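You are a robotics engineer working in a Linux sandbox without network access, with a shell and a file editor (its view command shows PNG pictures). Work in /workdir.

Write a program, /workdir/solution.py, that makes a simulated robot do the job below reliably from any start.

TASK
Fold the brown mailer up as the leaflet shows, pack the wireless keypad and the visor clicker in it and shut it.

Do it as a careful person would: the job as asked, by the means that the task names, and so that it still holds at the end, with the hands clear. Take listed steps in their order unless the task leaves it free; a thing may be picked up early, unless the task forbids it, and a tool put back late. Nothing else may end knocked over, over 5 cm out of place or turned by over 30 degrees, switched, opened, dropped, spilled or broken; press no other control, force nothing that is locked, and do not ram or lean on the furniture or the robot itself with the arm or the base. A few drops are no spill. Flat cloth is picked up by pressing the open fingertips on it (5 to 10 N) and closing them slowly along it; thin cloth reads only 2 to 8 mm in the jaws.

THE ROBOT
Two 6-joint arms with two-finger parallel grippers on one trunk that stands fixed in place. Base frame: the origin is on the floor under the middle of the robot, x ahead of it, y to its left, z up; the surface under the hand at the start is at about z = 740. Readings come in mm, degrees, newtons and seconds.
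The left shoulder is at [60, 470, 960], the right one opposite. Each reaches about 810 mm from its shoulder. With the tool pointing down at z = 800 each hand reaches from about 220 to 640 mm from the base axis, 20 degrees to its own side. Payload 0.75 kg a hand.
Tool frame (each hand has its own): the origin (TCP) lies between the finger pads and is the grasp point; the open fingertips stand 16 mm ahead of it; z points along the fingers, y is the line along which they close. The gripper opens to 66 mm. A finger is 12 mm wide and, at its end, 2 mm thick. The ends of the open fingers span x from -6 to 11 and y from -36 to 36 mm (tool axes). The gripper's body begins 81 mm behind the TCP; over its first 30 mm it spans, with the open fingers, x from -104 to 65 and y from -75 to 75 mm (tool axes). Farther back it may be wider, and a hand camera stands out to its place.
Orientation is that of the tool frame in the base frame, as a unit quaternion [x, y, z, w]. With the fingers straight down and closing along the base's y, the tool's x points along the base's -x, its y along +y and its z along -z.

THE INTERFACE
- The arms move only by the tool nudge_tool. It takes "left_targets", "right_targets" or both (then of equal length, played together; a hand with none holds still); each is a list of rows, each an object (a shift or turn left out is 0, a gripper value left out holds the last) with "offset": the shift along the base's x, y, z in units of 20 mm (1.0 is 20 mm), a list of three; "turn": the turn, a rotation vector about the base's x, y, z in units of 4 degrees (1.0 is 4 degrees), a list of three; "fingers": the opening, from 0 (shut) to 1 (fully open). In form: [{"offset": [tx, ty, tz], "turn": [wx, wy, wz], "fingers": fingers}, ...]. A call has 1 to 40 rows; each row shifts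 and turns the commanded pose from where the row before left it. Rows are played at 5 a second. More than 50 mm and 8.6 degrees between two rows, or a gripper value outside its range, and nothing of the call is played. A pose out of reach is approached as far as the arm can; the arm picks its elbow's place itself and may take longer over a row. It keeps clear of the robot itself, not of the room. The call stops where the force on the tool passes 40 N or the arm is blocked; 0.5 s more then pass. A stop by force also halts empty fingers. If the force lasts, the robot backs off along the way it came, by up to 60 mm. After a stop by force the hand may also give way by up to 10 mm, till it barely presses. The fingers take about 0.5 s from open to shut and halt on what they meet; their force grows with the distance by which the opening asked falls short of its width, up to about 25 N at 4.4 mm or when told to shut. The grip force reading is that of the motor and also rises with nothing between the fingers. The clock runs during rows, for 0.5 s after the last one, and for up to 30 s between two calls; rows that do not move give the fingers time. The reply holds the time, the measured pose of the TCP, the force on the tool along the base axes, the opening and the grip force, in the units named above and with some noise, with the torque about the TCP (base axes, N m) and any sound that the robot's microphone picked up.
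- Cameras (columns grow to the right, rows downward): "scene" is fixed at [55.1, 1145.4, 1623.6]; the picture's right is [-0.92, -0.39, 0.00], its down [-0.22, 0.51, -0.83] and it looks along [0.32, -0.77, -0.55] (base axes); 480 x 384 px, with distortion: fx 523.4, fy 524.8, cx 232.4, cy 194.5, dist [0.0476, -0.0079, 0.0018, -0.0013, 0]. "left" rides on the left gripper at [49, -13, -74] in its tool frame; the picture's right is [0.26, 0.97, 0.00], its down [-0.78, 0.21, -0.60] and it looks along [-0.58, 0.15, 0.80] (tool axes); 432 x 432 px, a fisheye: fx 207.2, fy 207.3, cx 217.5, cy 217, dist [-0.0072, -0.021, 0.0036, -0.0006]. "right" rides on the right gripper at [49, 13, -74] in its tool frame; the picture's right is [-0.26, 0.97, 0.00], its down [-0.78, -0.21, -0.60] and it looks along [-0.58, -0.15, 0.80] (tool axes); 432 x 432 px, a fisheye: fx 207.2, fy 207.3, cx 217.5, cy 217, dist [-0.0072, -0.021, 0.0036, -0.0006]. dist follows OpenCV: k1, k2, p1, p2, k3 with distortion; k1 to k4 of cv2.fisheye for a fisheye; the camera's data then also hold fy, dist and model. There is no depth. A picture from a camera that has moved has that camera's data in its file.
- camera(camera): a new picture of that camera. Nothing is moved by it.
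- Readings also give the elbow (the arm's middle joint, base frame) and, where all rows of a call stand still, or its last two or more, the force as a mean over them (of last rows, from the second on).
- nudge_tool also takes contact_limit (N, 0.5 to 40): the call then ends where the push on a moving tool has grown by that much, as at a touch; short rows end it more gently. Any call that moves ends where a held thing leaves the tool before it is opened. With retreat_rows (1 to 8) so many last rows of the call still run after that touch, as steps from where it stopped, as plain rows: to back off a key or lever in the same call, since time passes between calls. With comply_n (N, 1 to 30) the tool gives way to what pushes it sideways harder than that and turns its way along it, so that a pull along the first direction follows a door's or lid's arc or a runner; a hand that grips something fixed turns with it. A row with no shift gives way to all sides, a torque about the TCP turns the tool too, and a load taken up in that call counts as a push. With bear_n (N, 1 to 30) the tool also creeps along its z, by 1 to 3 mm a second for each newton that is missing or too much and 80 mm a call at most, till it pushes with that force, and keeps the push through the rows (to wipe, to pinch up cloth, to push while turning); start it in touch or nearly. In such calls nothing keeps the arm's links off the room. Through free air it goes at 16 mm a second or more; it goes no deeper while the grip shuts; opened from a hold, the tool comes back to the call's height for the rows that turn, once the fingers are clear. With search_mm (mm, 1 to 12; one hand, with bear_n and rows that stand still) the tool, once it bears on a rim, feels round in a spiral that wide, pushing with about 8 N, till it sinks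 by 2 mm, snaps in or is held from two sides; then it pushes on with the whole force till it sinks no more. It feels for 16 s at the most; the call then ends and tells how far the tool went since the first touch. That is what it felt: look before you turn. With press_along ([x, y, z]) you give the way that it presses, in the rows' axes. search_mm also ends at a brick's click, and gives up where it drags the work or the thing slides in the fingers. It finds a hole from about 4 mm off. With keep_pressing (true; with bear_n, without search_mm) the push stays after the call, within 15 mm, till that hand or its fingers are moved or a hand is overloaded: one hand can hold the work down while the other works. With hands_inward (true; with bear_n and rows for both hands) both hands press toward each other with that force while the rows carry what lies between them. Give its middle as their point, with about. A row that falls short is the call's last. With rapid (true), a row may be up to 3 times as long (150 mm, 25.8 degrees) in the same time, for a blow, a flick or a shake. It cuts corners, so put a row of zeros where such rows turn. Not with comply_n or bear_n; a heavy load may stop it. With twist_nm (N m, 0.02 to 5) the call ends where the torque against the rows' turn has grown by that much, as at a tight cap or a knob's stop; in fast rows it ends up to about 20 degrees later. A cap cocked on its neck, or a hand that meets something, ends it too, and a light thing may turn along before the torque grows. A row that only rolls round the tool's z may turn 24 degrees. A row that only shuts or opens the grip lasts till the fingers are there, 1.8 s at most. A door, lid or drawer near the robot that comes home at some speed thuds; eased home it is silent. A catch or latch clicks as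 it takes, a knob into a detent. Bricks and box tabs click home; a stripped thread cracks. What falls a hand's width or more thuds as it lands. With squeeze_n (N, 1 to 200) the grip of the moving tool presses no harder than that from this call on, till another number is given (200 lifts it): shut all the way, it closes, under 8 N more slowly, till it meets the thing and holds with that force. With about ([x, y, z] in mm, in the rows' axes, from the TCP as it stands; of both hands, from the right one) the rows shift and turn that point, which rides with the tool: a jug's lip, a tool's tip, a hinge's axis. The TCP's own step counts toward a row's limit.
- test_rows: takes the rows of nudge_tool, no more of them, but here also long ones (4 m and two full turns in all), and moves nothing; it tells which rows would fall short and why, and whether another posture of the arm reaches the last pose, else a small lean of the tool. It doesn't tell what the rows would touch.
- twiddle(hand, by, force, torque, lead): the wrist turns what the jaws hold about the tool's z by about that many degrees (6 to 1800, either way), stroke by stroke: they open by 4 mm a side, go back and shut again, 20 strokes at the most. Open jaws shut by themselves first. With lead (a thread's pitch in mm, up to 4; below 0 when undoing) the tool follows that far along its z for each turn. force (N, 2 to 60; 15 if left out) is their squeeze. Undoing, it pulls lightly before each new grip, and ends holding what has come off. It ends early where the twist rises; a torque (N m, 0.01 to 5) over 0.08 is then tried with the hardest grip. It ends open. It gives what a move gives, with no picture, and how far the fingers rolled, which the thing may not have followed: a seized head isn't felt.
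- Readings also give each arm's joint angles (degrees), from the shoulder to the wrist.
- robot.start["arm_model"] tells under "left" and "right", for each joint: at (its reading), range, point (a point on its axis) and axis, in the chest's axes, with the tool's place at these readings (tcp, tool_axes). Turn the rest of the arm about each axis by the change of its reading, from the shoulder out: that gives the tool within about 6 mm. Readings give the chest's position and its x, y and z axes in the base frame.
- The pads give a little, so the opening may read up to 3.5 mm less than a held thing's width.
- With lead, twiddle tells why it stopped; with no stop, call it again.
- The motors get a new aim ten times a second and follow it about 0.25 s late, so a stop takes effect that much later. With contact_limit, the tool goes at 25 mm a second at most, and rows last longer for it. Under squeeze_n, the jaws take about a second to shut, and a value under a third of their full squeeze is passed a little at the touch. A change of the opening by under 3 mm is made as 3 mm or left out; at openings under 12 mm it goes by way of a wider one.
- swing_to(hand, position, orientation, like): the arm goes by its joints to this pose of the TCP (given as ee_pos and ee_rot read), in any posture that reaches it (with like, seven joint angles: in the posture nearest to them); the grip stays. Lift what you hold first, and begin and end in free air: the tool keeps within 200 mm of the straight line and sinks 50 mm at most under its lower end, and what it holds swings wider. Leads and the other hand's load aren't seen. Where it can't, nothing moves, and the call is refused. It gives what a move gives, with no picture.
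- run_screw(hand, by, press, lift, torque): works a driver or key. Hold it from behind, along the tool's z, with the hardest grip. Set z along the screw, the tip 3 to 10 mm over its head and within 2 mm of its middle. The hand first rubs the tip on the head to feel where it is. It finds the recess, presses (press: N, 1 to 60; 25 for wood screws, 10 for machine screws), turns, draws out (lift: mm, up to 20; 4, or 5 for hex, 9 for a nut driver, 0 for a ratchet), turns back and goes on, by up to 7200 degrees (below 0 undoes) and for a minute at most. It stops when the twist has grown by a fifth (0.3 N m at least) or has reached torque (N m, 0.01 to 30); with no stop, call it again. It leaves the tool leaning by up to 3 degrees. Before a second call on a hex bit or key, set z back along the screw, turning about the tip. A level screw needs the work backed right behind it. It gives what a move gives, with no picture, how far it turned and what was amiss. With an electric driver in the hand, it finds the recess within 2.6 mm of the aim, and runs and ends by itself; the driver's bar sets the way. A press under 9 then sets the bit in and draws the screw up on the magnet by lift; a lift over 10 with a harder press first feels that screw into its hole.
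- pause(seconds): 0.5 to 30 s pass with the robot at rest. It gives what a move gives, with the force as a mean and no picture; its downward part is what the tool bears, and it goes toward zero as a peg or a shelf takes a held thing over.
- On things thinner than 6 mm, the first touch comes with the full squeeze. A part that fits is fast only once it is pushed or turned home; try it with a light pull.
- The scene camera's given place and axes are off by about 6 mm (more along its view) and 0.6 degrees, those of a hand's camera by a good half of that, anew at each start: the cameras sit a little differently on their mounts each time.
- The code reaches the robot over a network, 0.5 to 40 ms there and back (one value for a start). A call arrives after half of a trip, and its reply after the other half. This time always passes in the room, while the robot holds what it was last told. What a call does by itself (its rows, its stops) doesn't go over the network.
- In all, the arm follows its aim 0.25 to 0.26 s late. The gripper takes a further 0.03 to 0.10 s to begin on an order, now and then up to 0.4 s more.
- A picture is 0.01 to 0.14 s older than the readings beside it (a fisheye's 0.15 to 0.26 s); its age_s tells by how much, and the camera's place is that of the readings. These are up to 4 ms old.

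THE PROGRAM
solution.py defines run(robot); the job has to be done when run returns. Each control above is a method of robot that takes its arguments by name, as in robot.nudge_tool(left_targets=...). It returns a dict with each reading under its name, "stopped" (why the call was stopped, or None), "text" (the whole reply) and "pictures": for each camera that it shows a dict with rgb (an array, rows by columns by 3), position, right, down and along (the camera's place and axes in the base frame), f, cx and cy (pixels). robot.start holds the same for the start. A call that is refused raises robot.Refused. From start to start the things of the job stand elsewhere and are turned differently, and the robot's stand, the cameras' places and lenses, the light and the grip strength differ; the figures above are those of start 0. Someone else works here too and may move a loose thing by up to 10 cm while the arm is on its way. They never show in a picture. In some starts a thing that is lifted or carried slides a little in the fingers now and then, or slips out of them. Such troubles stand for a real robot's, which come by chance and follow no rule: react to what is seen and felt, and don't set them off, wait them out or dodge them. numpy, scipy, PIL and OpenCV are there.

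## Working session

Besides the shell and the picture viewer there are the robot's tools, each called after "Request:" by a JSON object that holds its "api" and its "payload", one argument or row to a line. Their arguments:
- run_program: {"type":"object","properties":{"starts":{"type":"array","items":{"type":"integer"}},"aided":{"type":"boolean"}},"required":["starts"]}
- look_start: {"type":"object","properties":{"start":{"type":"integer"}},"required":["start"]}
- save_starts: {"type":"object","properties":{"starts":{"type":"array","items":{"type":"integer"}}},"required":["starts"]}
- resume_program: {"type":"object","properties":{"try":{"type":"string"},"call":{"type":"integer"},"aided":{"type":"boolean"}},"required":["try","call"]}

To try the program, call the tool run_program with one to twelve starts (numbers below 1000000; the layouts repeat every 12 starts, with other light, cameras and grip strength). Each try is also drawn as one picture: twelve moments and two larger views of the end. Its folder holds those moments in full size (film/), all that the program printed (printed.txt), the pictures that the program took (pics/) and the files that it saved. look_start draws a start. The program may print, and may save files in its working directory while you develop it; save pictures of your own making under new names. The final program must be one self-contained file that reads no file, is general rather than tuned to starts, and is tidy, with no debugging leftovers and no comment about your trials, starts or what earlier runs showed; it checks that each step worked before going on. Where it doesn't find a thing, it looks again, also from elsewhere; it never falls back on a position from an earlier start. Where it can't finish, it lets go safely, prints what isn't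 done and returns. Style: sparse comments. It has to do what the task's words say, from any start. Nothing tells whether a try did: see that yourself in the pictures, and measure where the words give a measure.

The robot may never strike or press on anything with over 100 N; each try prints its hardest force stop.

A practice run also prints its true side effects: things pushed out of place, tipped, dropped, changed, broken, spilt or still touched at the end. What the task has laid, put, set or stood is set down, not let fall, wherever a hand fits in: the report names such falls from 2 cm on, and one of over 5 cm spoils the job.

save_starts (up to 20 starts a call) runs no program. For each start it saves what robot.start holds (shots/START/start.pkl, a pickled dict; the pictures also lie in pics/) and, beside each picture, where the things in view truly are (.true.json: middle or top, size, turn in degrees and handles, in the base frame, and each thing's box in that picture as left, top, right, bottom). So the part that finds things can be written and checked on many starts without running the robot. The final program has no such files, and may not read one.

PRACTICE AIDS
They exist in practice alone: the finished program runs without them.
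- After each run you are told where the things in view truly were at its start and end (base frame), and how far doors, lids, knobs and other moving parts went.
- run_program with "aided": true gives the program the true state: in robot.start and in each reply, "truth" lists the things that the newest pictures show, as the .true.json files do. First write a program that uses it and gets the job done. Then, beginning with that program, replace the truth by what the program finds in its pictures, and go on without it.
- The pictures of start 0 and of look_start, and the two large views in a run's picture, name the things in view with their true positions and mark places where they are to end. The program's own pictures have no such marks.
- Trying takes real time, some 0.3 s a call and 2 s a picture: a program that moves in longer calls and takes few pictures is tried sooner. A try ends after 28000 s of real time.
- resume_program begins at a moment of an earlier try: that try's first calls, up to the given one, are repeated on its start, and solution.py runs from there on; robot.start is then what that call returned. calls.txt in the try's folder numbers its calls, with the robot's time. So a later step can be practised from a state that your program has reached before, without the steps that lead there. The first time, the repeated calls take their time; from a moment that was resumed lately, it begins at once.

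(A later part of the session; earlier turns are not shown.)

```bash
cd /workdir && sed -n '/MARK 7 /,$p' runs/074_start105/log.txt | cut -c1-230; echo ======; sed -n '/MARK 7 /,$p' runs/074_start107/log.txt | cut -c1-230
```

```text
MARK 7 call 1122 t 1721 cpu 78
[1142] move_to: box=341,-8,-90 back=90 Rinner=86 Rtop=93 | saw  0.69 OFF front=84/90 
MARK 8 call 1142 t 1757 cpu 79
item clicker [300.3 351.3 119.2] 0.97
item clicker [264.  407.9 137.6] 0.54
item clicker [ 593.4  181.2 -175.4] 0.55
item clicker [405.7 702.8 -38. ] 0.69
Trying to pack the clicker: the clicker is not to be seen
   ^ at 1189 ['pack', 'put_in', 'pick', 'whereabouts']
[1192] failed:  | l tip [580.6  91.5 323.7] aim [582.   96.4 325.2] F [ 1.   4.3 -0.3] w 65.6
[1195] recover:  | saw  0.73  
[1203] recover:  | saw  0.72  
[1207] see_inside:  | saw  0.70  
item clicker [290.8  12.1  89.8] 0.53
[1212] see_inside:  | saw  0.64  
item clicker [421.7 -74.4  96.3] 0.51
[1217] see_inside:  | saw  0.61  
item clicker [427.2  64.6  70.7] 0.53
[1222] see_inside:  | saw  0.67  
item clicker [253.6 -41.2 -64.9] 0.42
item clicker [337.5 752.2 -95.3] 0.5
item clicker [408.5 701.4 -40.1] 0.69
Trying to pack the clicker: the clicker is not to be seen
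   ^ at 1252 ['pack', 'put_in', 'whereabouts']
[1255] failed:  | l tip [583.2  90.8 322.1] aim [582.4  94.2 325.2] F [1.7 6.9 1.6] w 65.6
[1258] recover:  | saw  0.78  
[1266] recover:  | saw  0.72  
[1270] see_inside:  | saw  0.70  
item clicker [290.3  14.4  91.1] 0.53
[1275] see_inside:  | saw  0.64  
item clicker [398.3 -92.4 286.1] 0.52
[1280] see_inside:  | saw  0.61  
item clicker [425.3  54.7  77.5] 0.52
[1285] see_inside:  | saw  0.68  
item clicker [252.5 -39.5 -65.3] 0.42
item clicker [ 593.1  180.2 -175.4] 0.52
item clicker [408.4 701.7 -38.2] 0.68
Trying to pack the clicker: the clicker is not to be seen
   ^ at 1315 ['pack', 'put_in', 'whereabouts']
[1318] failed:  | l tip [582.2  93.6 323.2] aim [582.5  93.9 325.2] F [1.8 7.8 2.3] w 65.6
[1321] recover:  | saw  0.80  
[1329] recover:  | saw  0.72  
[1333] see_inside:  | saw  0.71  
item clicker [309.3  37.9   2.2] 0.52
[1338] see_inside:  | saw  0.64  
item clicker [397.5 -88.8 286.4] 0.52
[1343] see_inside:  | saw  0.61  
item clicker [426.3  60.8  73.2] 0.51
[1348] see_inside:  | saw  0.67  
item clicker [345.8  54.1 -86.1] 0.51
item clicker [ 581.8  179.7 -174.8] 0.52
item clicker [407.9 702.  -35.3] 0.68
Trying to pack the clicker: the clicker is not to be seen
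   ^ at 1378 ['pack', 'put_in', 'whereabouts']
[1381] failed:  | l tip [581.5  93.5 321.5] aim [582.3  94.4 325.2] F [1.1 5.9 1.4] w 65.6
[1384] recover:  | saw  0.79  
[1392] recover:  | saw  0.73  
[1396] see_inside:  | saw  0.71  
item clicker [309.   37.7   2.6] 0.53
[1401] see_inside:  | saw  0.65  
item clicker [397.1 -89.  288.7] 0.52
[1406] see_inside:  | saw  0.63  
item clicker [424.9  53.9  78.2] 0.53
[1411] see_inside:  | saw  0.69  
item clicker [423.3 -45.3  99.1] 0.51
item clicker [ 461.9 -324.5 -177.4] 0.65
item clicker [408.2 701.6 -38.9] 0.7
Trying to pack the clicker: the clicker is not to be seen
   ^ at 1441 ['pack', 'put_in', 'whereabouts']
[1444] failed:  | l tip [582.5  93.6 319.6] aim [582.3  94.8 325.2] F [1.7 6.5 1.2] w 65.6
[1447] recover:  | saw  0.79  
[1455] recover:  | saw  0.72  
[1459] see_inside:  | saw  0.71  
item clicker [289.6  10.9  88.7] 0.53
[1464] see_inside:  | saw  0.68  
item clicker [397.9 -89.8 286.2] 0.52
[1469] see_inside:  | saw  0.63  
item clicker [425.   56.2  74.8] 0.53
[1474] see_inside:  | saw  0.69  
item clicker [253.2 -40.1 -65.1] 0.44
item clicker [172.9 171.2 -88.6] 0.65
item clicker [410.6 700.  -39.7] 0.7
Trying to pack the clicker: the clicker is not to be seen
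   ^ at 1504 ['pack', 'put_in', 'whereabouts']
[1507] failed:  | l tip [580.8  96.5 321.5] aim [582.2  95.1 325.2] F [1.5 6.7 1.5] w 65.6
FAILED step 9 pack the clicker at call 1507 t 2136
======
MARK 7 call 897 t 1497 cpu 70
  [898] ODD head pan, tilt: [-4.2, 55.9]
  [899] ODD head pan, tilt: [-4.2, 55.9]
  [900] ODD head pan, tilt: [-4.2, 55.9]
  [901] ODD head pan, tilt: [-4.2, 55.9]
  [902] ODD head pan, tilt: [-4.2, 55.9]
  [903] ODD head pan, tilt: [-4.2, 55.9]
  [904] ODD head pan, tilt: [-4.2, 55.9]
  [905] ODD head pan, tilt: [-4.2, 55.9]
  [906] ODD head pan, tilt: [-4.2, 55.9]
  [907] ODD head pan, tilt: [-4.2, 55.9]
  [908] ODD head pan, tilt: [-4.2, 55.9]
  [909] ODD head pan, tilt: [-4.2, 55.9]
  [910] ODD head pan, tilt: [-4.2, 55.9]
  [911] ODD head pan, tilt: [-4.2, 55.9]
  [912] ODD head pan, tilt: [-4.2, 55.9]
[915] move_to: box=329,-39,-90 back=90 Rinner=87 Rtop=93 | saw  0.75 OFF lid=6/-0 
MARK 8 call 915 t 1531 cpu 70
  [916] ODD head pan, tilt: [-4.2, 55.9]
  [917] ODD head pan, tilt: [-4.2, 55.9]
  [918] ODD head pan, tilt: [-4.2, 55.9]
item clicker [349.2 333.3  41.1] 0.97
  [920] ODD head pan, tilt: [-4.2, 55.9]
  [921] ODD head pan, tilt: [-4.2, 55.9]
  [922] ODD head pan, tilt: [-4.2, 55.9]
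  [923] ODD head pan, tilt: [-4.2, 55.9]
  [924] ODD head pan, tilt: [-4.2, 55.9]
  [925] ODD head pan, tilt: [-4.2, 55.9]
  [926] ODD head pan, tilt: [-4.2, 55.9]
  [927] ODD head pan, tilt: [-4.2, 55.9]
  [928] ODD head pan, tilt: [-4.2, 55.9]
  [929] ODD head pan, tilt: [-4.2, 55.9]
  [930] ODD head pan, tilt: [-4.2, 55.9]
  [931] ODD head pan, tilt: [-4.2, 55.9]
  [932] ODD head pan, tilt: [-4.2, 55.9]
  [933] ODD head pan, tilt: [-4.2, 55.9]
[936] put_in:  | saw  0.70 OFF lid=6/-0 
  [937] ODD head pan, tilt: [-4.2, 55.9]
  [938] ODD head pan, tilt: [-4.2, 55.9]
  [939] ODD head pan, tilt: [-4.2, 55.9]
  [940] ODD head pan, tilt: [-4.2, 55.9]
  [941] ODD head pan, tilt: [-4.2, 55.9]
  [942] ODD head pan, tilt: [-4.2, 55.9]
  [943] ODD head pan, tilt: [-4.2, 55.9]
  [944] ODD head pan, tilt: [-4.2, 55.9]
  [945] ODD head pan, tilt: [-4.2, 55.9]
  [946] ODD head pan, tilt: [-4.2, 55.9]
[949] see_inside: box=321,-39,-89 front=89 | saw  0.76 OFF lid=6/-0 
item clicker [334.3  -8.1 179. ] 0.96
  packed clicker -31.52919569673594 14.35681488844915
  [951] ODD head pan, tilt: [-4.2, 55.9]
  [952] ODD head pan, tilt: [-4.2, 55.9]
  [953] ODD head pan, tilt: [-4.2, 55.9]
  [954] ODD head pan, tilt: [-4.2, 55.9]
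  [955] ODD head pan, tilt: [-4.2, 55.9]
  [956] ODD head pan, tilt: [-4.2, 55.9]
  [957] ODD head pan, tilt: [-4.2, 55.9]
  [958] ODD head pan, tilt: [-4.2, 55.9]
[961] see_inside:  | saw  0.73  
item clicker [ 298.1  -10.  -181.4] 0.96
  packed clicker -30.363571485860874 -23.043976995808237
MARK 9 call 962 t 1601 cpu 73
  [963] ODD head pan, tilt: [-4.2, 55.9]
  [964] ODD head pan, tilt: [-4.2, 55.9]
  [965] ODD head pan, tilt: [-4.2, 55.9]
  [966] ODD head pan, tilt: [-4.2, 55.9]
  [967] ODD head pan, tilt: [-4.2, 55.9]
item keypad [ 555.7 -236.5   -0.6] 0.97
  [969] ODD head pan, tilt: [-4.2, 55.9]
  [970] ODD head pan, tilt: [-4.2, 55.9]
  [971] ODD head pan, tilt: [-4.2, 55.9]
item keypad [ 555.  -236.2   -0.5] 0.96
  [973] ODD head pan, tilt: [-4.2, 55.9]
  [974] ODD head pan, tilt: [-4.2, 55.9]
  [975] ODD head pan, tilt: [-4.2, 55.9]
  [976] ODD head pan, tilt: [-4.2, 55.9]
  [977] ODD head pan, tilt: [-4.2, 55.9]
  [978] ODD head pan, tilt: [-4.2, 55.9]
  [979] ODD head pan, tilt: [-4.2, 55.9]
  [980] ODD head pan, tilt: [-4.2, 55.9]
  [981] ODD head pan, tilt: [-4.2, 55.9]
  [982] ODD head pan, tilt: [-4.2, 55.9]
  [983] ODD head pan, tilt: [-4.2, 55.9]
  [984] ODD head pan, tilt: [-4.2, 55.9]
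  [985] ODD head pan, tilt: [-4.2, 55.9]
  [986] ODD head pan, tilt: [-4.2, 55.9]
  [987] ODD head pan, tilt: [-4.2, 55.9]
  [988] ODD head pan, tilt: [-4.2, 55.9]
[991] put_in:  | saw  0.67  
  [992] ODD head pan, tilt: [-4.2, 55.9]
  [993] ODD head pan, tilt: [-4.2, 55.9]
  [994] ODD head pan, tilt: [-4.2, 55.9]
  [995] ODD head pan, tilt: [-4.2, 55.9]
  [996] ODD head pan, tilt: [-4.2, 55.9]
  [997] ODD head pan, tilt: [-4.2, 55.9]
  [998] ODD head pan, tilt: [-4.2, 55.9]
  [999] ODD head pan, tilt: [-4.2, 55.9]
  [1000] ODD head pan, tilt: [-4.2, 55.9]
  [1001] ODD head pan, tilt: [-4.2, 55.9]
[1004] see_inside:  | saw  0.73  
item keypad [347.2 -49.1   2.1] 0.82
  packed keypad 8.745103793105237 24.54614192117407
  [1006] ODD head pan, tilt: [-4.2, 55.9]
  [1007] ODD head pan, tilt: [-4.2, 55.9]
  [1008] ODD head pan, tilt: [-4.2, 55.9]
  [1009] ODD head pan, tilt: [-4.2, 55.9]
  [1010] ODD head pan, tilt: [-4.2, 55.9]
  [1011] ODD head pan, tilt: [-4.2, 55.9]
  [1012] ODD head pan, tilt: [-4.2, 55.9]
  [1013] ODD head pan, tilt: [-4.2, 55.9]
  [1014] ODD head pan, tilt: [-4.2, 55.9]
[1017] see_inside:  | saw  0.72  
item keypad [354.3 -47.5   0.8] 0.81
  packed keypad 7.397415997667103 31.03156031739485
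MARK 10 call 1018 t 1682 cpu 79
  [1019] ODD head pan, tilt: [-4.2, 55.9]
  choose right ((0, 0), -1, 90, 180) 4.6
  [1020] ODD head pan, tilt: [-4.2, 55.9]
  [1021] ODD head pan, tilt: [-4.2, 55.9]
  [1022] ODD head pan, tilt: [-4.2, 55.9]
  [1023] ODD head pan, tilt: [-4.2, 55.9]
  [1024] ODD head pan, tilt: [-4.2, 55.9]
  [1025] ODD head pan, tilt: [-4.2, 55.9]
  [1026] ODD head pan, tilt: [-4.2, 55.9]
  [1027] ODD head pan, tilt: [-4.2, 55.9]
  [1028] ODD head pan, tilt: [-4.2, 55.9]
  [1029] ODD head pan, tilt: [-4.2, 55.9]
  [1030] ODD head pan, tilt: [-4.2, 55.9]
  [1031] ODD head pan, tilt: [-4.2, 55.9]
[1034] hold_box: box=321,-38,-89 | saw lid=45 Lwing=9 0.71 OFF Lwing=9/-1 lid=45/-0 
  choose left (-10, 0, 0) 4.1
  [1035] ODD head pan, tilt: [-4.2, 55.9]
  [1036] ODD head pan, tilt: [-4.2, 55.9]
  [1037] ODD head pan, tilt: [-4.2, 55.9]
  [1038] ODD head pan, tilt: [-4.2, 55.9]
  [1039] ODD head pan, tilt: [-4.2, 55.9]
  [1040] ODD head pan, tilt: [-4.2, 55.9]
  [1041] ODD head pan, tilt: [-4.2, 55.9]
  [1042] ODD head pan, tilt: [-4.2, 55.9]
  [1043] ODD head pan, tilt: [-4.2, 55.9]
[1045] wing: front=90 | l tip [47.4  5.6 81.9] aim [47.9  2.3 76.3] F [-3.5  2.9 -5.2] w 0.0
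  [1046] ODD head pan, tilt: [-4.2, 55.9]
  [1047] ODD head pan, tilt: [-4.2, 55.9]
  [1048] ODD head pan, tilt: [-4.2, 55.9]
  [1049] ODD head pan, tilt: [-4.2, 55.9]
  [1050] ODD head pan, tilt: [-4.2, 55.9]
  [1051] ODD head pan, tilt: [-4.2, 55.9]
  [1053] ODD head pan, tilt: [-4.2, 55.9]
[1056] wing: box=321,-39,-89 Rtop=92 | saw Lwing=91 lid=45 0.75 OFF Lwing=91/-1 lid=45/-0 
MARK 11 call 1056 t 1754 cpu 83
  [1057] ODD head pan, tilt: [-4.2, 55.9]
  [1058] ODD head pan, tilt: [-4.2, 55.9]
  [1059] ODD head pan, tilt: [-4.2, 55.9]
  [1060] ODD head pan, tilt: [-4.2, 55.9]
  [1061] ODD head pan, tilt: [-4.2, 55.9]
Trying to fold the tuck: the left hand has no room
   ^ at 1061 ['tuck', 'hold_box', 'hold', 'choose']
[1064] failed: box=327,-41,-86 lid=-1 | r tip [226.2 -42.3 209.1] aim [225.5 -42.1 212. ] F [-0.5 -1.6 -0.4] w 65.7
[1067] recover:  | saw lid=5 tuck=3 0.77 OFF Lwing=91/-1 lid=5/-1 
  [1068] ODD head pan, tilt: [-4.2, 55.9]
  [1069] ODD head pan, tilt: [-4.2, 55.9]
  [1071] ODD head pan, tilt: [-4.2, 55.9]
[1074] recover:  | saw lid=5 tuck=2 0.78 OFF back=84/90 Lwing=92/-1 lid=5/-1 
  [1075] ODD head pan, tilt: [-4.2, 55.9]
  [1076] ODD head pan, tilt: [-4.2, 55.9]
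  [1077] ODD head pan, tilt: [-4.2, 55.9]
  [1078] ODD head pan, tilt: [-4.2, 55.9]
  [1079] ODD head pan, tilt: [-4.2, 55.9]
  [1080] ODD head pan, tilt: [-4.2, 55.9]
  [1081] ODD head pan, tilt: [-4.2, 55.9]
  [1082] ODD head pan, tilt: [-4.2, 55.9]
  [1083] ODD head pan, tilt: [-4.2, 55.9]
  [1084] ODD head pan, tilt: [-4.2, 55.9]
  [1085] ODD head pan, tilt: [-4.2, 55.9]
  [1086] ODD head pan, tilt: [-4.2, 55.9]
  [1087] ODD head pan, tilt: [-4.2, 55.9]
  [1088] ODD head pan, tilt: [-4.2, 55.9]
[1091] move_to: box=328,-39,-90 Rinner=88 Rtop=91 | saw  0.73 OFF back=84/90 Lwing=91/-1 lid=7/-1 
  choose left ((0, 0), 25, 14, 193) 5.4
  [1092] ODD head pan, tilt: [-4.2, 55.9]
  [1093] ODD head pan, tilt: [-4.2, 55.9]
  [1094] ODD head pan, tilt: [-4.2, 55.9]
  [1095] ODD head pan, tilt: [-4.2, 55.9]
  [1096] ODD head pan, tilt: [-4.2, 55.9]
  [1097] ODD head pan, tilt: [-4.2, 55.9]
  [1098] ODD head pan, tilt: [-4.2, 55.9]
  [1099] ODD head pan, tilt: [-4.2, 55.9]
  [1100] ODD head pan, tilt: [-4.2, 55.9]
  [1101] ODD head pan, tilt: [-4.2, 55.9]
[1104] hold_box:  | saw lid=6 tuck=2 0.69 OFF back=84/90 Lwing=91/-1 lid=6/-1 
  [1105] ODD head pan, tilt: [-4.2, 55.9]
  [1106] ODD head pan, tilt: [-4.2, 55.9]
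  [1107] ODD head pan, tilt: [-4.2, 55.9]
  [1108] ODD head pan, tilt: [-4.2, 55.9]
  [1109] ODD head pan, tilt: [-4.2, 55.9]
  [1110] ODD head pan, tilt: [-4.2, 55.9]
  [1111] ODD head pan, tilt: [-4.2, 55.9]
  [1112] ODD head pan, tilt: [-4.2, 55.9]
  tuck grip 2.3
  [1113] ODD the left wrist leant on something, up to 10 N; head pan, tilt: [-4.2, 55.9]
[1115] twisted: box=332,-35,-87 back=89 lid=1 tuck=113 | r tip [ 50.   37.5 159.5] aim [ 47.   32.2 160.2] F [ 7.8 -3.4  5.7] w 2.0
  [1116] ODD head pan, tilt: [-4.2, 55.9]
  [1117] ODD head pan, tilt: [-4.2, 55.9]
  [1118] ODD the left wrist leant on something, up to 7 N; head pan, tilt: [-4.2, 55.9]
  [1119] ODD head pan, tilt: [-4.2, 55.9]
  [1120] ODD head pan, tilt: [-4.2, 55.9]
  [1121] ODD head pan, tilt: [-4.2, 55.9]
  [1122] ODD head pan, tilt: [-4.2, 55.9]
[1125] tuck: box=331,-35,-87 back=90 tuck=68 | saw lid=6 tuck=64 0.76 OFF Lwing=91/-1 lid=6/1 
MARK 12 call 1125 t 1879 cpu 95
  [1126] ODD head pan, tilt: [-4.2, 55.9]
  [1127] ODD head pan, tilt: [-4.2, 55.9]
  [1128] ODD head pan, tilt: [-4.2, 55.9]
  [1129] ODD head pan, tilt: [-4.2, 55.9]
  [1130] ODD head pan, tilt: [-4.2, 55.9]
  [1131] ODD head pan, tilt: [-4.2, 55.9]
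  [1132] ODD head pan, tilt: [-4.2, 55.9]
  [1133] ODD head pan, tilt: [-4.2, 55.9]
[1135] wing: back=89 lid=-4 Rwing=149 tuck=64 | r tip [ 43.4  36.5 111.8] aim [ 43.9  34.7 109.9] F [-1.8  3.  -6.1] w 0.0
  [1136] ODD head pan, tilt: [-4.2, 55.9]
  [1137] ODD head pan, tilt: [-4.2, 55.9]
  [1138] ODD head pan, tilt: [-4.2, 55.9]
  [1139] ODD head pan, tilt: [-4.2, 55.9]
  [1140] ODD head pan, tilt: [-4.2, 55.9]
  [1141] ODD head pan, tilt: [-4.2, 55.9]
  [1143] ODD head pan, tilt: [-4.2, 55.9]
[1146] wing: lid=-1 Rwing=88 | saw Rwing=92 lid=0 0.73 OFF Lwing=91/-1 
MARK 13 call 1146 t 1920 cpu 96
  [1147] ODD head pan, tilt: [-4.2, 55.9]
  [1148] ODD head pan, tilt: [-4.2, 55.9]
  [1149] ODD head pan, tilt: [-4.2, 55.9]
  [1150] ODD head pan, tilt: [-4.2, 55.9]
[1153] shut:  | saw lid=2 tuck=60 0.76 OFF Lwing=91/-1 
  choose left (-35, 63, -18, -45) 2.4
  [1154] ODD head pan, tilt: [-4.2, 55.9]
  [1155] ODD head pan, tilt: [-4.2, 55.9]
  [1156] ODD head pan, tilt: [-4.2, 55.9]
  [1157] ODD head pan, tilt: [-4.2, 55.9]
  [1158] ODD head pan, tilt: [-4.2, 55.9]
  [1159] ODD head pan, tilt: [-4.2, 55.9]
  [1160] ODD head pan, tilt: [-4.2, 55.9]
  [1161] ODD head pan, tilt: [-4.2, 55.9]
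  [1162] ODD head pan, tilt: [-4.2, 55.9]
  [1163] ODD head pan, tilt: [-4.2, 55.9]
  [1164] ODD head pan, tilt: [-4.2, 55.9]
  [1165] ODD head pan, tilt: [-4.2, 55.9]
  [1166] ODD head pan, tilt: [-4.2, 55.9]
  [1167] ODD head pan, tilt: [-4.2, 55.9]
  [1168] ODD head pan, tilt: [-4.2, 55.9]
  [1169] ODD head pan, tilt: [-4.2, 55.9]
  [1170] ODD head pan, tilt: [-4.2, 55.9]
  [1171] ODD head pan, tilt: [-4.2, 55.9]
  [1172] ODD head pan, tilt: [-4.2, 55.9]
  [1173] ODD head pan, tilt: [-4.2, 55.9]
  [1174] ODD head pan, tilt: [-4.2, 55.9]
  [1175] ODD head pan, tilt: [-4.2, 55.9]
  [1176] ODD head pan, tilt: [-4.2, 55.9]
  [1177] ODD head pan, tilt: [-4.2, 55.9]
  [1178] ODD head pan, tilt: [-4.2, 55.9]
  [1179] ODD head pan, tilt: [-4.2, 55.9]
  [1180] ODD head pan, tilt: [-4.2, 55.9]
  [1181] ODD head pan, tilt: [-4.2, 55.9]
  [1182] ODD head pan, tilt: [-4.2, 55.9]
  [1183] ODD head pan, tilt: [-4.2, 55.9]
  [1184] ODD head pan, tilt: [-4.2, 55.9]
  [1185] ODD head pan, tilt: [-4.2, 55.9]
[1188] check_wings: TILT 51 box=321,-63,-87 Lwing=-6 Ltop=93 lid=-2 | saw lid=48 tuck=114 0.27 OFF Lwing=91/-6 lid=48/-2 tuck=114/64 FIT [-27.3   8.8] -0.2
Traceback (most recent call last):
  File "solution.py", line 2576, in play
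    try: ok = W.attempt(*step)
              ~~~~~~~~~^^^^^^^
  File "solution.py", line 2440, in attempt
    step(*args)
    ~~~~^^^^^^^
  File "solution.py", line 2365, in shut
    self.close()
    ~~~~~~~~~~^^
  File "solution.py", line 2341, in close
    self.check_wings(*rows[14][:2])
    ~~~~~~~~~~~~~~~~^^^^^^^^^^^^^^^
  File "solution.py", line 2319, in check_wings
    self.see("lid", "tuck", parked=False)
    ~~~~~~~~^^^^^^^^^^^^^^^^^^^^^^^^^^^^^
  File "solution.py", line 2544, in see
    assert R.truth['brown mailer'].get('tilt', 0) < 40, 'box tipped'
           ^^^^^^^^^^^^^^^^^^^^^^^^^^^^^^^^^^^^^^^^^^^
AssertionError: box tipped

CRASH AssertionError('box tipped') in ['attempt', 'shut', 'close', 'check_wings', 'see']
FAILED step 14 shut the lid at call 1188 t 1979
```

```bash
cd /workdir && grep -lc "head pan" runs/07[24]_start*/log.txt; cat dev/t14.py; ls runs/074_start107/ runs/074_start107/pics | head -30; grep -v "head pan" runs/074_start107/log.txt | sed -n '1,/MARK 7/p' | cut -c1-200
```

```text
runs/074_start107/log.txt
import sys;sys.path.insert(0,'/workdir/dev')
from vis import *
d='/workdir/runs/'+sys.argv[1];import re
R=[r for r in records(d) if re.search(sys.argv[2],r['tag'])]
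ims=[]
for r in R[:int(sys.argv[3]) if len(sys.argv)>3 else 4]:
    for v in views_of(d,r):
        im=Image.fromarray(v.rgb)
        if v.camera=='scene':
            c=v.project(np.array([r['M'][:3,3]+(0,0,40)]))[0];im=im.crop((int(c[0])-70,int(c[1])-70,int(c[0])+70,int(c[1])+70))
        ims.append((im,f"{r['n']} {v.camera} {r['tag'][:30]}"))
sheet(ims,int(sys.argv[4]) if len(sys.argv)>4 else 3,480)
runs/074_start107/:
calls.txt
film
film.png
forces.txt
log.txt
m
pics
printed.txt
sees.pkl
solution.py

runs/074_start107/pics:
000_left.json
000_left.png
000_right.json
000_right.png
000_scene.json
000_scene.png
005_left.json
005_left.png
006_right.json
006_right.png
008_left.json
008_left.png
009_right.json
009_right.png
011_left.json
011_left.png
012_right.json
/workdir/runs/074_start107
calibrated [242.2 117.9 -87.8] 0.29 26
item clicker [350.1 332.7  40.8] 0.97
item keypad [ 451.6 -162.9   42.7] 0.83
MARK 0 call 72 t 133 cpu 18
spot [378. -34.] -89.0
blank [242.4 118. ] -87.8 scene 184 0.61
item clicker [350.  332.6  40.9] 0.98
item keypad [ 451.5 -162.1   42.8] 0.93
item keypad [ 450.5 -162.7   42.6] 0.98
aside keypad (554, -236, 0) (0, 0, 0)
blank [242.4 118.3] -87.8 scene 185 0.61
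item clicker [350.1 332.9  41.1] 0.98
item keypad [ 555.3 -315.8 -179.7] 0.57
slide [-112.   85.    3.] [112.  85.   3.] (0, 0)
  slid [array([ 1.6,  2.8, -0.2]), array([ 0.3, -1.6,  0.6])]
blank [375.1 -25. ] -89.6 scene 272 0.91
item clicker [350.3 333.   41.1] 0.98
item keypad [ 554.8 -315.8 -180.3] 0.57
slide [-125.    0.    3.] [125.   0.   3.] (0, 0)
  slid [array([-0.7,  0.4, -0.4]), array([-0.1, -2. , -0.3])]
blank [377.5 -34.9] -89.0 scene 269 0.9
item clicker [350.2 332.8  41.2] 0.98
item keypad [ 554.9 -315.8 -180.1] 0.57
[186] make_room: box=375,-34,-89 Ltop=1 | saw  0.70  
MARK 1 call 186 t 323 cpu 33
[199] back_wall: box=376,-35,-89 | saw  0.61  
  hook z 0.3 in -1.6 up -2.0 6.0
[214] lift: box=376,-36,-90 back=7 lid=-2 | saw back=6 Rbe=1 0.67  
[236] back_wall: box=375,-36,-90 back=68 front=1 lid=-1 Rbe=6 Rwing=-1 Rtop=1 tuck=-1 | saw back=67 Rbe=7 0.72  
Trying to raise the back wall: the back wall does not stay up
   ^ at 238 ['back_wall']
[241] failed: back=67 | r tip [226.7 -38.9 212.5] aim [225.5 -39.4 212. ] F [ 0.1 -2.2 -1. ] w 66.0
[247] recover:  | saw back=68 Rbe=8 0.69  
[255] recover:  | saw back=67 Rbe=7 0.81  
[268] back_wall:  | saw  0.73  
[287] back_wall: box=372,-38,-92 back=68 Ltop=0 | saw back=68 Rbe=7 0.71  
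Trying to raise the back wall: the back wall does not stay up
   ^ at 289 ['back_wall']
[292] failed:  | r tip [225.1 -32.8 209.7] aim [224.5 -31.2 212. ] F [ 1.3 -1.1 -2.2] w 66.0
[298] recover:  | saw back=68 Rbe=7 0.74  
[307] recover:  | saw back=68 Rbe=6 0.81  
[321] back_wall: box=373,-40,-92 back=67 | saw  0.74  
[340] back_wall: box=372,-40,-92 back=68 | saw back=69 Rbe=8 0.72  
MARK 2 call 342 t 564 cpu 41
[357] front_wall: box=373,-42,-92 | saw  0.79  
  hook z 5.9 in -6.0 up -12.9 6.0
[371] lift: Rbe=7 | saw front=0 0.79  
  hook z -1.3 in 0.1 up -1.7 6.0
[388] lift: box=374,-42,-92 front=25 | saw front=17 0.81 OFF front=17/25 
[407] front_wall: box=375,-43,-92 back=67 | saw front=17 0.73 OFF front=17/25 
[424] front_wall: box=375,-43,-91 front=95 Lfe=-41 Rfe=-41 | saw front=94 Lfe=-40 Rfe=-41 back=68 0.77  
MARK 3 call 424 t 698 cpu 45
[437] hold_middle: box=375,-42,-92 | saw  0.75  
  choose left (-24, 0, -20) 2.8
[452] ear: back=60 Lbe=84 | saw Lbe=86 Lfe=-41 back=61 0.74  
[468] ear: front=90 Lfe=84 | saw Lbe=85 Lfe=85 front=90 0.71  
MARK 4 call 468 t 788 cpu 51
[486] hold_middle: box=376,-42,-92 | saw  0.74  
[503] ear: back=58 Rbe=85 | saw Rbe=86 Rfe=-41 back=59 0.73  
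[518] ear: front=89 Rfe=86 | saw Rbe=85 Rfe=83 front=100 0.68 OFF front=100/89 
MARK 5 call 518 t 884 cpu 54
  hook z -0.0 in -0.4 up -4.6 6.0
[534] lift: box=376,-42,-91 Rbe=84 Rinner=-2 Router=1 Rtop=0 | saw Router=0 Rtop=-0 Rinner=-1 0.70 OFF front=99/89 
  hook z -0.1 in -0.7 up -5.0 6.0
[550] lift: Rinner=0 Rtop=1 | saw Router=1 Rtop=0 Rinner=-1 0.68 OFF front=99/89 
  hook z 0.1 in -0.2 up -3.7 6.0
[567] lift: Router=10 Rtop=2 | saw Router=10 Rtop=1 Rinner=-2 0.68 OFF front=100/89 
[583] raise_side: Rbe=85 Rinner=1 Router=50 Rtop=5 | saw Router=49 Rtop=-0 Rinner=8 0.67 OFF front=100/89 
[590] curl: front=88 Rbe=92 Rfe=89 Rinner=12 Router=85 Rtop=62 | r tip [79.1 -2.  70.4] aim [83.5 -0.  65.7] F [-2.8 -0.5  9.8] w 0.0
[605] curl_side: back=59 Rbe=85 Rfe=86 Rinner=3 Router=51 Rtop=38 | saw Router=51 Rtop=21 Rinner=23 back=60 front=88 0.81 OFF Rtop=21/38 Rinner=23/3 
[627] u5: box=377,-40,-91 back=84 Lbe=78 Lfe=83 Rbe=90 Rfe=90 Rinner=54 Router=90 Rtop=91 | r tip [70.1 -7.  27.2] aim [72.2 -8.  25. ] F [ 3.7 -2.5  3. ] w 37.0
[633] close: box=376,-42,-91 back=83 front=87 Lbe=76 lid=0 Rinner=110 Rtop=70 | r tip [84.4 -8.8 25. ] aim [85.5 -8.  26.2] F [-8.3  4.5  0.2] w 8.9
[638] S10: Rinner=103 Rtop=77 | r tip [85.  -9.4 14.5] aim [84.4 -8.8 17.8] F [ 1.6  0.6 13.3] w 9.2
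[644] S15: back=85 Rinner=101 Rtop=80 | r tip [84.8 -8.9 11.8] aim [84.4 -8.8 12.4] F [ 6.5 -3.3 20.6] w 9.2
[653] side_wall: back=87 front=88 Rinner=100 | saw Router=90 Rtop=77 Rinner=111 0.75  
[684] side_wall: back=88 Rinner=86 Rtop=94 | saw back=88 front=87 0.75  
MARK 6 call 684 t 1149 cpu 61
[699] hold_middle: box=377,-41,-91 | saw  0.73  
  choose left (0, 0, -20) 1.1
[713] ear: Lbe=88 Lfe=72 | saw Lbe=85 Lfe=69 back=87 0.74  
  choose left (0, 0, 20) 3.4
[726] ear: Lfe=89 Lwing=-1 | saw Lbe=85 Lfe=86 front=97 0.74 OFF front=97/88 
  hook z 0.5 in 0.6 up -1.4 6.0
[742] lift: Louter=1 | saw Louter=2 Ltop=-0 Linner=-1 0.74  
  hook z 0.6 in 0.6 up -1.6 6.0
[758] lift: front=89 Louter=11 | saw Louter=11 Ltop=0 Linner=-2 0.72  
  choose left (10, 90) 18.5
[776] raise_side: Linner=1 Louter=50 Ltop=7 Rtop=93 | saw Louter=47 Ltop=5 Linner=8 0.75  
  choose left (10, 90) 17.8
[805] curl: box=378,-41,-91 Linner=7 Louter=79 Ltop=96 Rtop=94 | l tip [84.1 -2.1 64.4] aim [83.5 -0.  65.7] F [-5.2  3.3  3.3] w 0.0
[820] curl_side: box=378,-42,-91 Linner=2 Louter=51 Ltop=56 | saw Louter=51 Ltop=53 Linner=6 back=87 front=88 0.77  
[850] u5: box=378,-41,-91 Lbe=90 Lfe=90 Linner=47 Louter=90 Ltop=99 | l tip [72.7 -5.5 24.4] aim [72.2 -8.  25. ] F [ 3.4 -1.   3.9] w 37.0
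[854] close: box=378,-42,-91 Linner=111 Ltop=69 | l tip [85.2 -8.8 24.1] aim [85.5 -8.  26.2] F [-8.1  3.8  0.1] w 8.9
[859] S10: box=378,-43,-91 Linner=100 Ltop=80 | l tip [85.3 -9.4 11.6] aim [85.2 -8.8 17.3] F [-3.1  2.2 11.1] w 9.2
[868] side_wall: back=89 Linner=99 | saw Louter=91 Ltop=77 Linner=111 0.76  
[897] side_wall: front=90 Linner=86 Ltop=94 | saw back=87 front=90 0.72  
MARK 7 call 897 t 1497 cpu 70
```

```bash
cd /workdir && cat src/f_shape.py src/i_find.py src/c_fit.py
```

```text
# ------------------------------------------------------- the hand's shape

class Solid:
    """A convex body, from slices (z, x from, x to, y from, y to)."""

    def __init__(self, *slices, step=15.0):
        rings = np.array([[(a, c, z), (b, c, z), (b, d, z), (a, d, z)] for z, a, b, c, d in slices], float)
        self.slices, corners = slices, rings.reshape(-1, 3)
        self.low, self.high = corners.min(0), corners.max(0)
        self.planes = np.unique(ConvexHull(corners).equations.round(3), axis=0)
        edges = [*zip(corners, np.roll(rings, 1, 1).reshape(-1, 3)), *zip(corners[:-4], corners[4:])]
        self.points = np.unique(np.vstack([np.linspace(a, b, int(norm(b - a) / step) + 2) for a, b in edges]), axis=0)

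    def gap(self, T, points):
        """The least distance to the points, up to FAR."""
        P = (points - T[:3, 3]) @ T[:3, :3]
        P = P[((P > self.low - FAR) & (P < self.high + FAR)).all(1)]
        return (P @ self.planes[:, :3].T + self.planes[:, 3]).max(1, initial=-np.inf).min(initial=FAR)


FAR = 30.0
FINGER = Solid((16, -3, 8, 0, 2), (0, -6.5, 11.5, 0, 8.5), (-25, -15.5, 21, 0, 18), (-52, -26, 31.5, 1, 26),
               (-73, -17, 25, 3, 25), step=8.0)
BODY = [Solid((-72, -14, 25, -76, 76), (-101, -14, 25, -76, 76)),
        Solid((-72, 25, 62, -24, 24), (-83, 25, 67, -24, 24), (-93, 25, 60, -24, 24)),
        Solid((-80, -37, 20, -20, 20), (-135, -37, 20, -22, 22), (-230, -30, 30, -32, 32)),
        Solid((-98, -112, -106, -23, 23), (-120, -123, -37, -23, 23), (-143, -78, -37, -23, 23))]
FOREARM = Solid((0, -32, 32, -35, 35), (330, -32, 32, -35, 35), step=25.0)
TIP = np.array([2.5, 0, 16])


def hand_parts(T, opening):
    """The hand's solids with their poses; the two fingers come first."""
    return [(FINGER, T @ pose((0, s * opening / 2, 0), np.diag([1.0, s, 1]))) for s in (1, -1)] + [(b, T) for b in BODY]


def arm_parts(arm, q, opening=None):
    T, joints, axes = chain(arm.hand, q + arm.error[:6])
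    forearm = pose(joints[4] + arm.error[6:9], aim(joints[2] - joints[4], axes[4]))
    T = shifted(T, arm.error[6:9])
    return (hand_parts(T, arm.opening if opening is None else opening) + [(FOREARM, forearm)]
            + [(solid, T @ grip) for solid, grip in arm.load])


def surface(solids):
    return np.vstack([at(T, solid.points) for solid, T in solids])


def gap_to(solids, points):
    return min(solid.gap(T, points) for solid, T in solids)


def gap_between(A, B):
    return min(gap_to(A, surface(B)), gap_to(B, surface(A)))


def card_samples(step=8.0):
    rows = {}
    for k, (name, (_, _, _, outline)) in enumerate(PANELS.items()):
        low, high = outline.min(0), outline.max(0)
        grid = np.stack(np.meshgrid(*[np.arange(a + 3, b, step) for a, b in zip(low, high)]), -1).reshape(-1, 2)
        xy = np.vstack([grid[depth_in(outline, grid) > 2], outline, RIM_POINT[RIM_PANEL == k, :2]])
        rows[name] = np.c_[xy, np.full(len(xy), CARD / 2)]
    return rows


CARD_POINTS = card_samples()


def card_points(frames, without=()):
    return np.vstack([at(frames[name], P) for name, P in CARD_POINTS.items() if name not in without])


def lean(tilt, toward, roll=0):
    """The tool, tilted to point toward a heading. Unrolled, its camera is below and its fingers close across."""
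    return rot(2, toward) @ rot(1, -tilt) @ DOWN @ rot(2, roll)


def stances(*columns):
    """All combinations of the values, those that stay nearest to each column's first one coming first."""
    return [values for _, values in sorted((sum(i for i, _ in row), tuple(v for _, v in row))
                                           for row in product(*map(enumerate, columns)))]


def tip_at(point, R, tip=TIP):
    return pose(point - R @ tip, R)


def tip_against(point, way, R, opening=0.0, finger=0):
    """The pose in which a fingertip, or both, pushing along a way just meets the face through a point."""
    ys = [s * (opening / 2 + t) for s in ([finger] if finger else [1, -1]) for t in (0, 2)]
    corners = np.array([(x, y, 16) for x in (-3, 8) for y in ys]) @ R.T
    middle = corners.mean(0)
    return pose(point - middle - way * ((corners - middle) @ way).max(), R)


# ------------------------------------------------ finding things on the table

CELL = 4.0
GRID_X, GRID_Y = np.arange(40, 1100, CELL), np.arange(-720, 900, CELL)
GRID = np.stack(np.meshgrid(GRID_X, GRID_Y, [TABLE], indexing="ij"), -1)[:, :, 0]
LEAFLET = Solid((0, -210, 210, -97, 97), (265, -210, 210, -3, 3), step=20.0)
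ROUND_LEAFLET = Solid((0, -218, 218, -105, 105), (273, -218, 218, -9, 9), step=20.0)

# Size, and the print on the top face as patches of (x, y, width, length, grey).
ITEMS = {"clicker": ((40, 72, 17), [(0, 0, 39, 71, 0.25), (0, 21.5, 27, 12.5, 0.9), (0, 5, 27, 12.5, 0.9), (0, -23, 27, 5, 0.63)]),
         "keypad": ((46, 114, 18), [(0, 0, 46, 114, 1.0), (0, 45.5, 30, 5, 0.75), (0, -39, 35, 12, 0.22), (0, -39, 22, 5.5, 0.7)]
                    + [(x, y, *key) for x in (-12.5, 0, 12.5) for y in (26.7, 11.7, -3.3, -18.3) for key in ((10, 11, 0.22), (4.5, 6.5, 0.75))])}
LEAST_LIKENESS = {"clicker": 0.73, "keypad": 0.57}
MIDDLE_OF_KEYS = {"clicker": 13.25, "keypad": 4.2}


def from_above(view, layer, points, dark=0.36):
    """A layer of a picture at points in the room, and where the picture shows them."""
    pixels = view.project(points)
    steep = unit(view.T[:3, 3] - points)[..., 2] > 0.3
    return view.sample(layer, pixels), view.inside(pixels, 6) & steep & (view.sample(view.light, pixels) > dark * view.white)


def patch(x, y, radius, cell, z=0.0):
    steps = np.arange(-radius, radius + 0.1, cell)
    return np.stack(np.meshgrid(x + steps, y + steps, [TABLE + z], indexing="ij"), -1)[:, :, 0]


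def correlate(image, kernel):
    return cv2.filter2D(image.astype(np.float32), -1, kernel.astype(np.float32), borderType=cv2.BORDER_CONSTANT)


def middle_value(layers, seen):
    """The median over the pictures that show each point, and how many do."""
    count = np.sum(seen, 0)
    ranked = np.sort(np.where(seen, layers, 1e6), 0)
    low, high = [np.take_along_axis(ranked, np.maximum(k, 0)[None], 0)[0] for k in ((count - 1) // 2, count // 2)]
    return (low + high) / 2 * (count > 0), count


def guess_blank(view):
    """The place at which the flat blank best covers what is brown in a picture."""
    warm, seen = from_above(view, view.warm, GRID[::2, ::2])
    brown = np.where(seen, np.clip((warm - np.percentile(warm[seen], 30)) / 0.06 - 1, -1, 1), 0)
    best = (-np.inf, None)
    for yaw in range(-180, 180, 5):
        shape = np.zeros((81, 81), np.uint8)
        for _, _, _, outline in PANELS.values():
            cv2.fillConvexPoly(shape, (outline @ rot(2, yaw)[:2, :2].T / (2 * CELL) + 40.5)[:, ::-1].astype(int), 1)
        kernel = 1.7 * shape - 0.7 * cv2.dilate(shape, np.ones((7, 7)))
        score = correlate(brown, kernel) * (norm(GRID[::2, ::2, :2], axis=2) < 650)
        i, j = np.unravel_index(score.argmax(), score.shape)
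        best = max(best, (score[i, j] / np.abs(kernel).sum(), (GRID_X[2 * i], GRID_Y[2 * j], yaw)))
    return best


def off_blank(M, points):
    """How far points lie outside the flat blank."""
    xy = at(inv(M), points)[..., :2]
    return -np.max([depth_in(outline, xy) for _, _, _, outline in PANELS.values()], 0)


def find_table(views, M):
    """The outline of the table top, and the place of the leaflet that takes a bite out of it."""
    away, tints, seens = off_blank(M, GRID), [], []
    for view in views:
        tint, seen = from_above(view, np.log(view.smooth + 5) @ np.float32([1, -1.5, 0.5]), GRID)
        ring = seen & (away > 12) & (away < 60)
        if ring.sum() > 200:
            tints.append(tint - np.median(tint[ring]))
            seens.append(seen)
    tint, count = middle_value(tints, seens)
    free = cv2.morphologyEx(((np.abs(tint) < 0.026) & (count > 0)).astype(np.uint8), cv2.MORPH_OPEN, np.ones((5, 5)))
    labels = cv2.connectedComponents(free)[1]
    free = np.isin(labels, labels[(away < 30) & (labels > 0)])
    corners = GRID[free][:, :2]
    outline = corners[ConvexHull(corners).vertices]
    free |= away < 10
    bite = ~free & (depth_in(outline, GRID[..., :2]) > 12)
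    best, window = (-np.inf, None), patch(0, 0, 260, CELL)
    for yaw in np.arange(-180, 0, 1.5):
        out = (np.abs(window @ rot(2, yaw))[..., :2] - LEAFLET.high[:2]).max(-1)
        score = correlate(bite, out < 0) + correlate(free, np.where(out < 0, -1.0, out < 20))
        i, j = np.unravel_index(score.argmax(), score.shape)
        best = max(best, (score[i, j], (GRID_X[i], GRID_Y[j], yaw)))
    return outline, on_table(*best[1])


def weigh(view, table, things):
    """Marks in a half-size picture what must be card and what cannot be. The robot is dark, and counts as neither."""
    pixels = np.stack(np.meshgrid(*[np.arange(0, n, 2) for n in view.light.shape[::-1]]), -1)
    eye, rays = view.T[:3, 3], view.rays(pixels)
    ground = eye + rays * (TABLE - eye[2]) / np.minimum(rays[..., 2:], -1e-6)
    brown = np.clip((view.warm[::2, ::2] - view.neutral - 0.06) / 0.025, -1, 1)
    lit = cv2.erode(np.uint8(view.light > 0.36 * view.white), np.ones((3, 3)))[::2, ::2]
    view.evidence = np.where(brown > 0, depth_in(table, ground[..., :2]) > 0, lit) * brown * view.inside(pixels)
    for solid, T in things:
        hidden = cv2.fillConvexPoly(np.zeros(brown.shape), cv2.convexHull(np.int32(view.project(at(T, solid.points)) / 2)), 1)
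        view.evidence[(hidden > 0) & ((brown > 0) | (solid is not ROUND_LEAFLET))] = 0


def printed(name, xy, blur):
    """The grey of an item's top face, and of the table round it."""
    grey = np.full(xy.shape[:-1], 0.6)
    for x, y, w, h, tone in ITEMS[name][1]:
        share = np.clip(0.5 - (np.abs(xy - (x, y)) - (w / 2, h / 2)) / (2 * blur), 0, 1).prod(-1)
        grey += share * (tone - grey)
    return grey


def likeness(name, view, place, cell=1.5):
    """How well a picture shows an item's print at a place (x, y, yaw, height), whatever shadows lie on it."""
    P = np.stack(np.meshgrid(*[np.arange(2 - n / 2, n / 2 - 1.9, cell) for n in ITEMS[name][0][:2]], [place[3]]), -1)[:, :, 0]
    light, seen = from_above(view, view.light, at(on_table(*place[:3]), P), 0)
    a, b = [gaussian_filter(grey, 1 / cell) / gaussian_filter(grey, 17 / cell) for grey in (light + 5, printed(name, P[..., :2], 1.5))]
    return np.corrcoef(a.ravel(), b.ravel())[0, 1] if seen.all() and light.std() > 1 else 0.0


def seek_item(name, views, points):
    """The best matches for an item, either way round, in a grid of points at the height of its top."""
    cell, (w, h, _) = points[1, 0, 0] - points[0, 0, 0], ITEMS[name][0]
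    layers, seens = zip(*[from_above(view, view.light / view.white, points, 0.12) for view in views])
    light, count = middle_value(layers, seens)
    found, window = [], patch(0, 0, 72, cell)
    for yaw in range(-180, 180, 8):
        xy = (window @ rot(2, yaw))[..., :2]
        mask = (np.abs(xy) < (w / 2 + 6, h / 2 + 6)).all(-1)
        kernel = printed(name, xy, cell)
        kernel = unit(((kernel - kernel[mask].mean()) * mask).ravel()).reshape(mask.shape)
        spread = correlate(light ** 2, mask) - correlate(light, mask) ** 2 / mask.sum()
        score = correlate(light, kernel) / np.sqrt(np.abs(spread) + 1e-3 * mask.sum()) * (count > 0)
        i, j = np.unravel_index(score.argmax(), score.shape)
        found.append((score[i, j], (*points[i, j, :2], yaw)))
    best = max(found)[1]
    return [best] + [max(f for f in found if low < abs(wrap(f[1][2] - best[2])) <= low + 90)[1] for low in (40, 130)]


def find_item(name, views, around=None, radius=150, raised=0.0):
    """An item's place (x, y, yaw) on the table, or None."""
    z = ITEMS[name][0][2] + raised

    def fitted(first):
        scores = np.array([likeness(name, view, (*first, z), 3) for view in views])
        best = [views[k] for k in np.argsort(-scores)[:3] if scores[k] >= min(0.8 * scores.max(), scores.max())]
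        fit = minimize(lambda x: -np.mean([likeness(name, view, (*x, z)) for view in best]), first, method="Nelder-Mead",
                       options={"initial_simplex": first + 3 * np.tri(4, 3, -1), "xatol": 0.2, "fatol": 0.002})
        return -fit.fun, tuple(fit.x)

    score, place = max(map(fitted, seek_item(name, views, GRID + z * UP if around is None else patch(*around[:2], radius, 2.5, z))))
    turned = (*at(on_table(*place), (0, 2 * MIDDLE_OF_KEYS[name], 0))[:2], place[2] + 180)
    score, place = max((score, place), fitted(turned))
    print('item', name, np.array(place), round(score, 2))  # DEV
    return place if score > LEAST_LIKENESS[name] else None


# ------------------------------------------------- fitting it to pictures

def rim_now(frames, index, lift):
    F = np.array([frames[name] for name in PANELS])[RIM_PANEL[index]]
    return np.einsum("nij,nj->ni", F[:, :3, :3], RIM_POINT[index] + lift[:, None] * UP) + F[:, :3, 3]


def contours(view, frames):
    """The rim samples that hide something: number, face, pixel, outward way in the picture, and whether they hide card."""
    index, eye = np.arange(len(RIM_PANEL)), view.T[:3, 3]
    R = np.array([frames[name][:3, :3] for name in PANELS])[RIM_PANEL]
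    P = rim_now(frames, index, np.zeros(len(index)))
    out, face = np.einsum("nij,nj->ni", R, RIM_OUT), R[:, :, 2]
    sight = unit(P - eye)
    across = unit(np.cross(sight, np.cross(face, out)))
    across *= np.sign((across * out).sum(1))[:, None]
    lift = CARD / 2 * np.where(ON_LABEL, -1, np.sign((across * face).sum(1)))
    P = P + lift[:, None] * face
    far = norm(P - eye, axis=1)
    beside = unit(P + across * (3.5 * far / view.focus[0] + 1.5)[:, None] - eye)
    pixel = view.project(P)
    along = unit(view.project(P + 0.5 * np.cross(face, out)) - pixel)
    way = along[:, ::-1] * (1, -1)
    way *= np.sign(((view.project(P + 0.5 * across) - pixel) * way).sum(1))[:, None]
    behind = cast(frames, eye, beside)[0] - far
    facing = (sight * face).sum(1)
    ok = np.where(ON_LABEL, (behind > -8) & (facing > 0.25), (behind > 14) & (np.abs(facing) > 0.15)) & view.inside(pixel, 5)
    return index[ok], lift[ok], pixel[ok], way[ok], (np.isfinite(behind) & ~ON_LABEL)[ok]


def match_edges(view, frames, reach, inner=False):
    """Seeks the step from brown to not brown near each contour sample; against card, a step in brightness will do."""
    index, lift, pixel, way, on_card = contours(view, frames)
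    steps = np.arange(-reach - 2, reach + 2.1, 0.5)
    line = pixel[:, None] + way[:, None] * steps[:, None]
    warm, light = view.sample(view.warm, line), view.sample(view.light, line)
    brown = warm > view.neutral + 0.06
    lit = view.inside(line) & (light > np.where(brown, 0.12, 0.36) * view.white)
    shade = 0.3 * np.log(light + 0.1 * view.white)
    slope = np.where(on_card[:, None], np.abs(shade[:, 3:-5] - shade[:, 5:-3]), warm[:, 3:-5] - warm[:, 5:-3])
    step = np.where(on_card[:, None], 2.5 * slope * brown[:, :-8] * brown[:, 8:] * inner, warm[:, :-8] - warm[:, 8:])
    step = (step > 0.045) & lit[:, :-8] & lit[:, 8:]
    k = np.clip((step * slope * (1 - 0.4 * (steps[4:-4] / reach) ** 2)).argmax(1), 1, slope.shape[1] - 2)
    i = np.arange(len(k))
    a, b, c = slope[i, k - 1], slope[i, k], slope[i, k + 1]
    offset = steps[k + 4] + 0.25 * np.clip((a - c) / np.minimum(a - 2 * b + c, -1e-9), -1, 1)
    ok = step[i, k]
    seen = lit[:, len(steps) // 2 - 4] & lit[:, len(steps) // 2 + 4] & (inner | ~on_card)
    return index[ok], lift[ok], (pixel + way * offset[:, None])[ok], way[ok], int(seen.sum())


def locate_camera(view, frames, reach=28):
    """Moves the view's camera till the mailer's outline fits. Returns the number and share of samples that do."""
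    for r in [r for r in (28, 20, 12, 6) if r <= reach] + [3, 2]:
        index, lift, found, way, seen = match_edges(view, frames, r)
        if len(index) < 40:
            return 0, 0.0
        P = rim_now(frames, index, lift)
        fit = least_squares(lambda x: ((view.project(P, view.T @ small(x)) - found) * way).sum(1),
                            np.zeros(6), loss="cauchy", f_scale=max(0.5, r / 6), max_nfev=12)
        view.T = view.T @ small(fit.x)
    good = np.abs(fit.fun) < 1
    view.matches = index[good], lift[good], found[good], way[good]
    return int(good.sum()), good.sum() / max(seen, 1)


# A state is the mailer's x, y and yaw, followed by the angles of its creases.

def hangs_on(panel, crease):
    return panel == crease or panel != "floor" and hangs_on(PANELS[panel][0], crease)


TURNS_WITH = np.array([[hangs_on(panel, crease) for crease in CREASES] for panel in PANELS])
LEAST = np.array([-np.inf] * 3 + [-70 if "ear" in name else -3 for name in CREASES])
OUTLINES = [np.c_[P, np.full(len(P), CARD / 2)] for P in (np.linspace(o, np.roll(o, -1, 0), 1 + 12 // len(o), False, axis=1).reshape(-1, 2)
                                                           for _, _, _, o in PANELS.values())]


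def state_frames(x):
    return unfold(on_table(*x[:3]), dict(zip(CREASES, x[3:])))


def refine(views, x, prior, spread, reaches):
    """Fits a state to the edges in views. Returns it with the number of samples that fit and of those in sight."""
    for reach in reaches:
        frames, rows, misses, seen = state_frames(x), [], [], 0
        hinges = np.array([x[:3] * (1, 1, 0)] + [at(frames[name], PANELS[name][1]) for name in CREASES])
        axes = np.radians([UP] + [frames[name][:3, :3] @ np.cross(PANELS[name][2], UP) for name in CREASES])
        for view in views:
            index, lift, found, way, count = match_edges(view, frames, reach, reach < 7)
            P = rim_now(frames, index, lift)
            miss = ((view.project(P + np.tri(4, 3, -1)[:, None] * (1 - np.tri(4, 3, -2))[:, None]) - found) * way).sum(2)
            slope = (miss[1:] - miss[0]).T
            turns = np.einsum("ni,nki->nk", slope, np.cross(axes, P[:, None] - hinges))
            rows.append(np.c_[slope[:, :2], turns[:, 0], turns[:, 1:] * TURNS_WITH[RIM_PANEL[index]]])
            misses.append(miss[0])
            seen += count
        J, miss, step = np.vstack(rows), np.concatenate(misses), np.zeros(len(x))
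        for _ in range(5):
            weight = 0.25 / (1 + ((miss + J @ step) / max(0.8, reach / 4)) ** 2)
            step = -np.linalg.solve(J.T * weight @ J + np.diag(spread ** -2.0), J.T * weight @ miss + (x - prior) / spread ** 2)
        x = np.maximum(x + step, LEAST)
    return x, int((np.abs(miss + J @ step) < 1.5).sum()), seen


def agreement(views, x):
    """How much of what is brown a state covers, less what it covers that is plainly not."""
    frames = state_frames(x)
    P, total = np.vstack([at(frames[name], outline) for name, outline in zip(PANELS, OUTLINES)]), 0.0
    for view in views:
        cover = np.zeros(view.evidence.shape, np.uint8)
        for outline in np.split(np.int32(8 * view.project(P)), np.cumsum([len(o) for o in OUTLINES])[:-1]):
            cv2.fillPoly(cover, [outline], 1, shift=4)
        if at(inv(frames["lid"]), view.T[:3, 3])[2] < 0:
            cv2.fillPoly(cover, [np.int32(8 * view.project(at(frames["lid"], np.c_[LABEL, np.zeros(4)])))], 0, shift=4)
        total += view.evidence[cover > 0].sum()
    return total


def scan(views, x, prior, spread, which):
    """Tries the whole likely range of some of a state's numbers, one after the other."""
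    for k in which:
        values = np.r_[x[k], prior[k] + spread[k] * np.linspace(-2.5, 2.5, 19)]
        trials = np.tile(x, (len(values), 1))
        trials[:, k] = np.maximum(values, LEAST[k])
        x = max(trials, key=lambda t: agreement(views, t) - 8 * ((t[k] - prior[k]) / spread[k]) ** 2)
    return x


def fit_mailer(views, priors, spread):
    """The state that fits views best, starting from each of some guesses, and the share of edge samples that it explains."""
    wide = [k for k in range(3, len(spread)) if spread[k] > 7]
    which = [0, 1, 2] * 2 * bool(spread[0] > 7) + wide + [0, 1, 2] + wide
    fits = [refine(views, x, prior, spread, (12, 8, 5, 3, 2)) for prior in priors for x in (prior, scan(views, prior, prior, spread, which))]
    x, good, seen = max(fits, key=lambda fit: agreement(views, fit[0]) + 3 * fit[1])
    return x, good / max(seen, 60)
```

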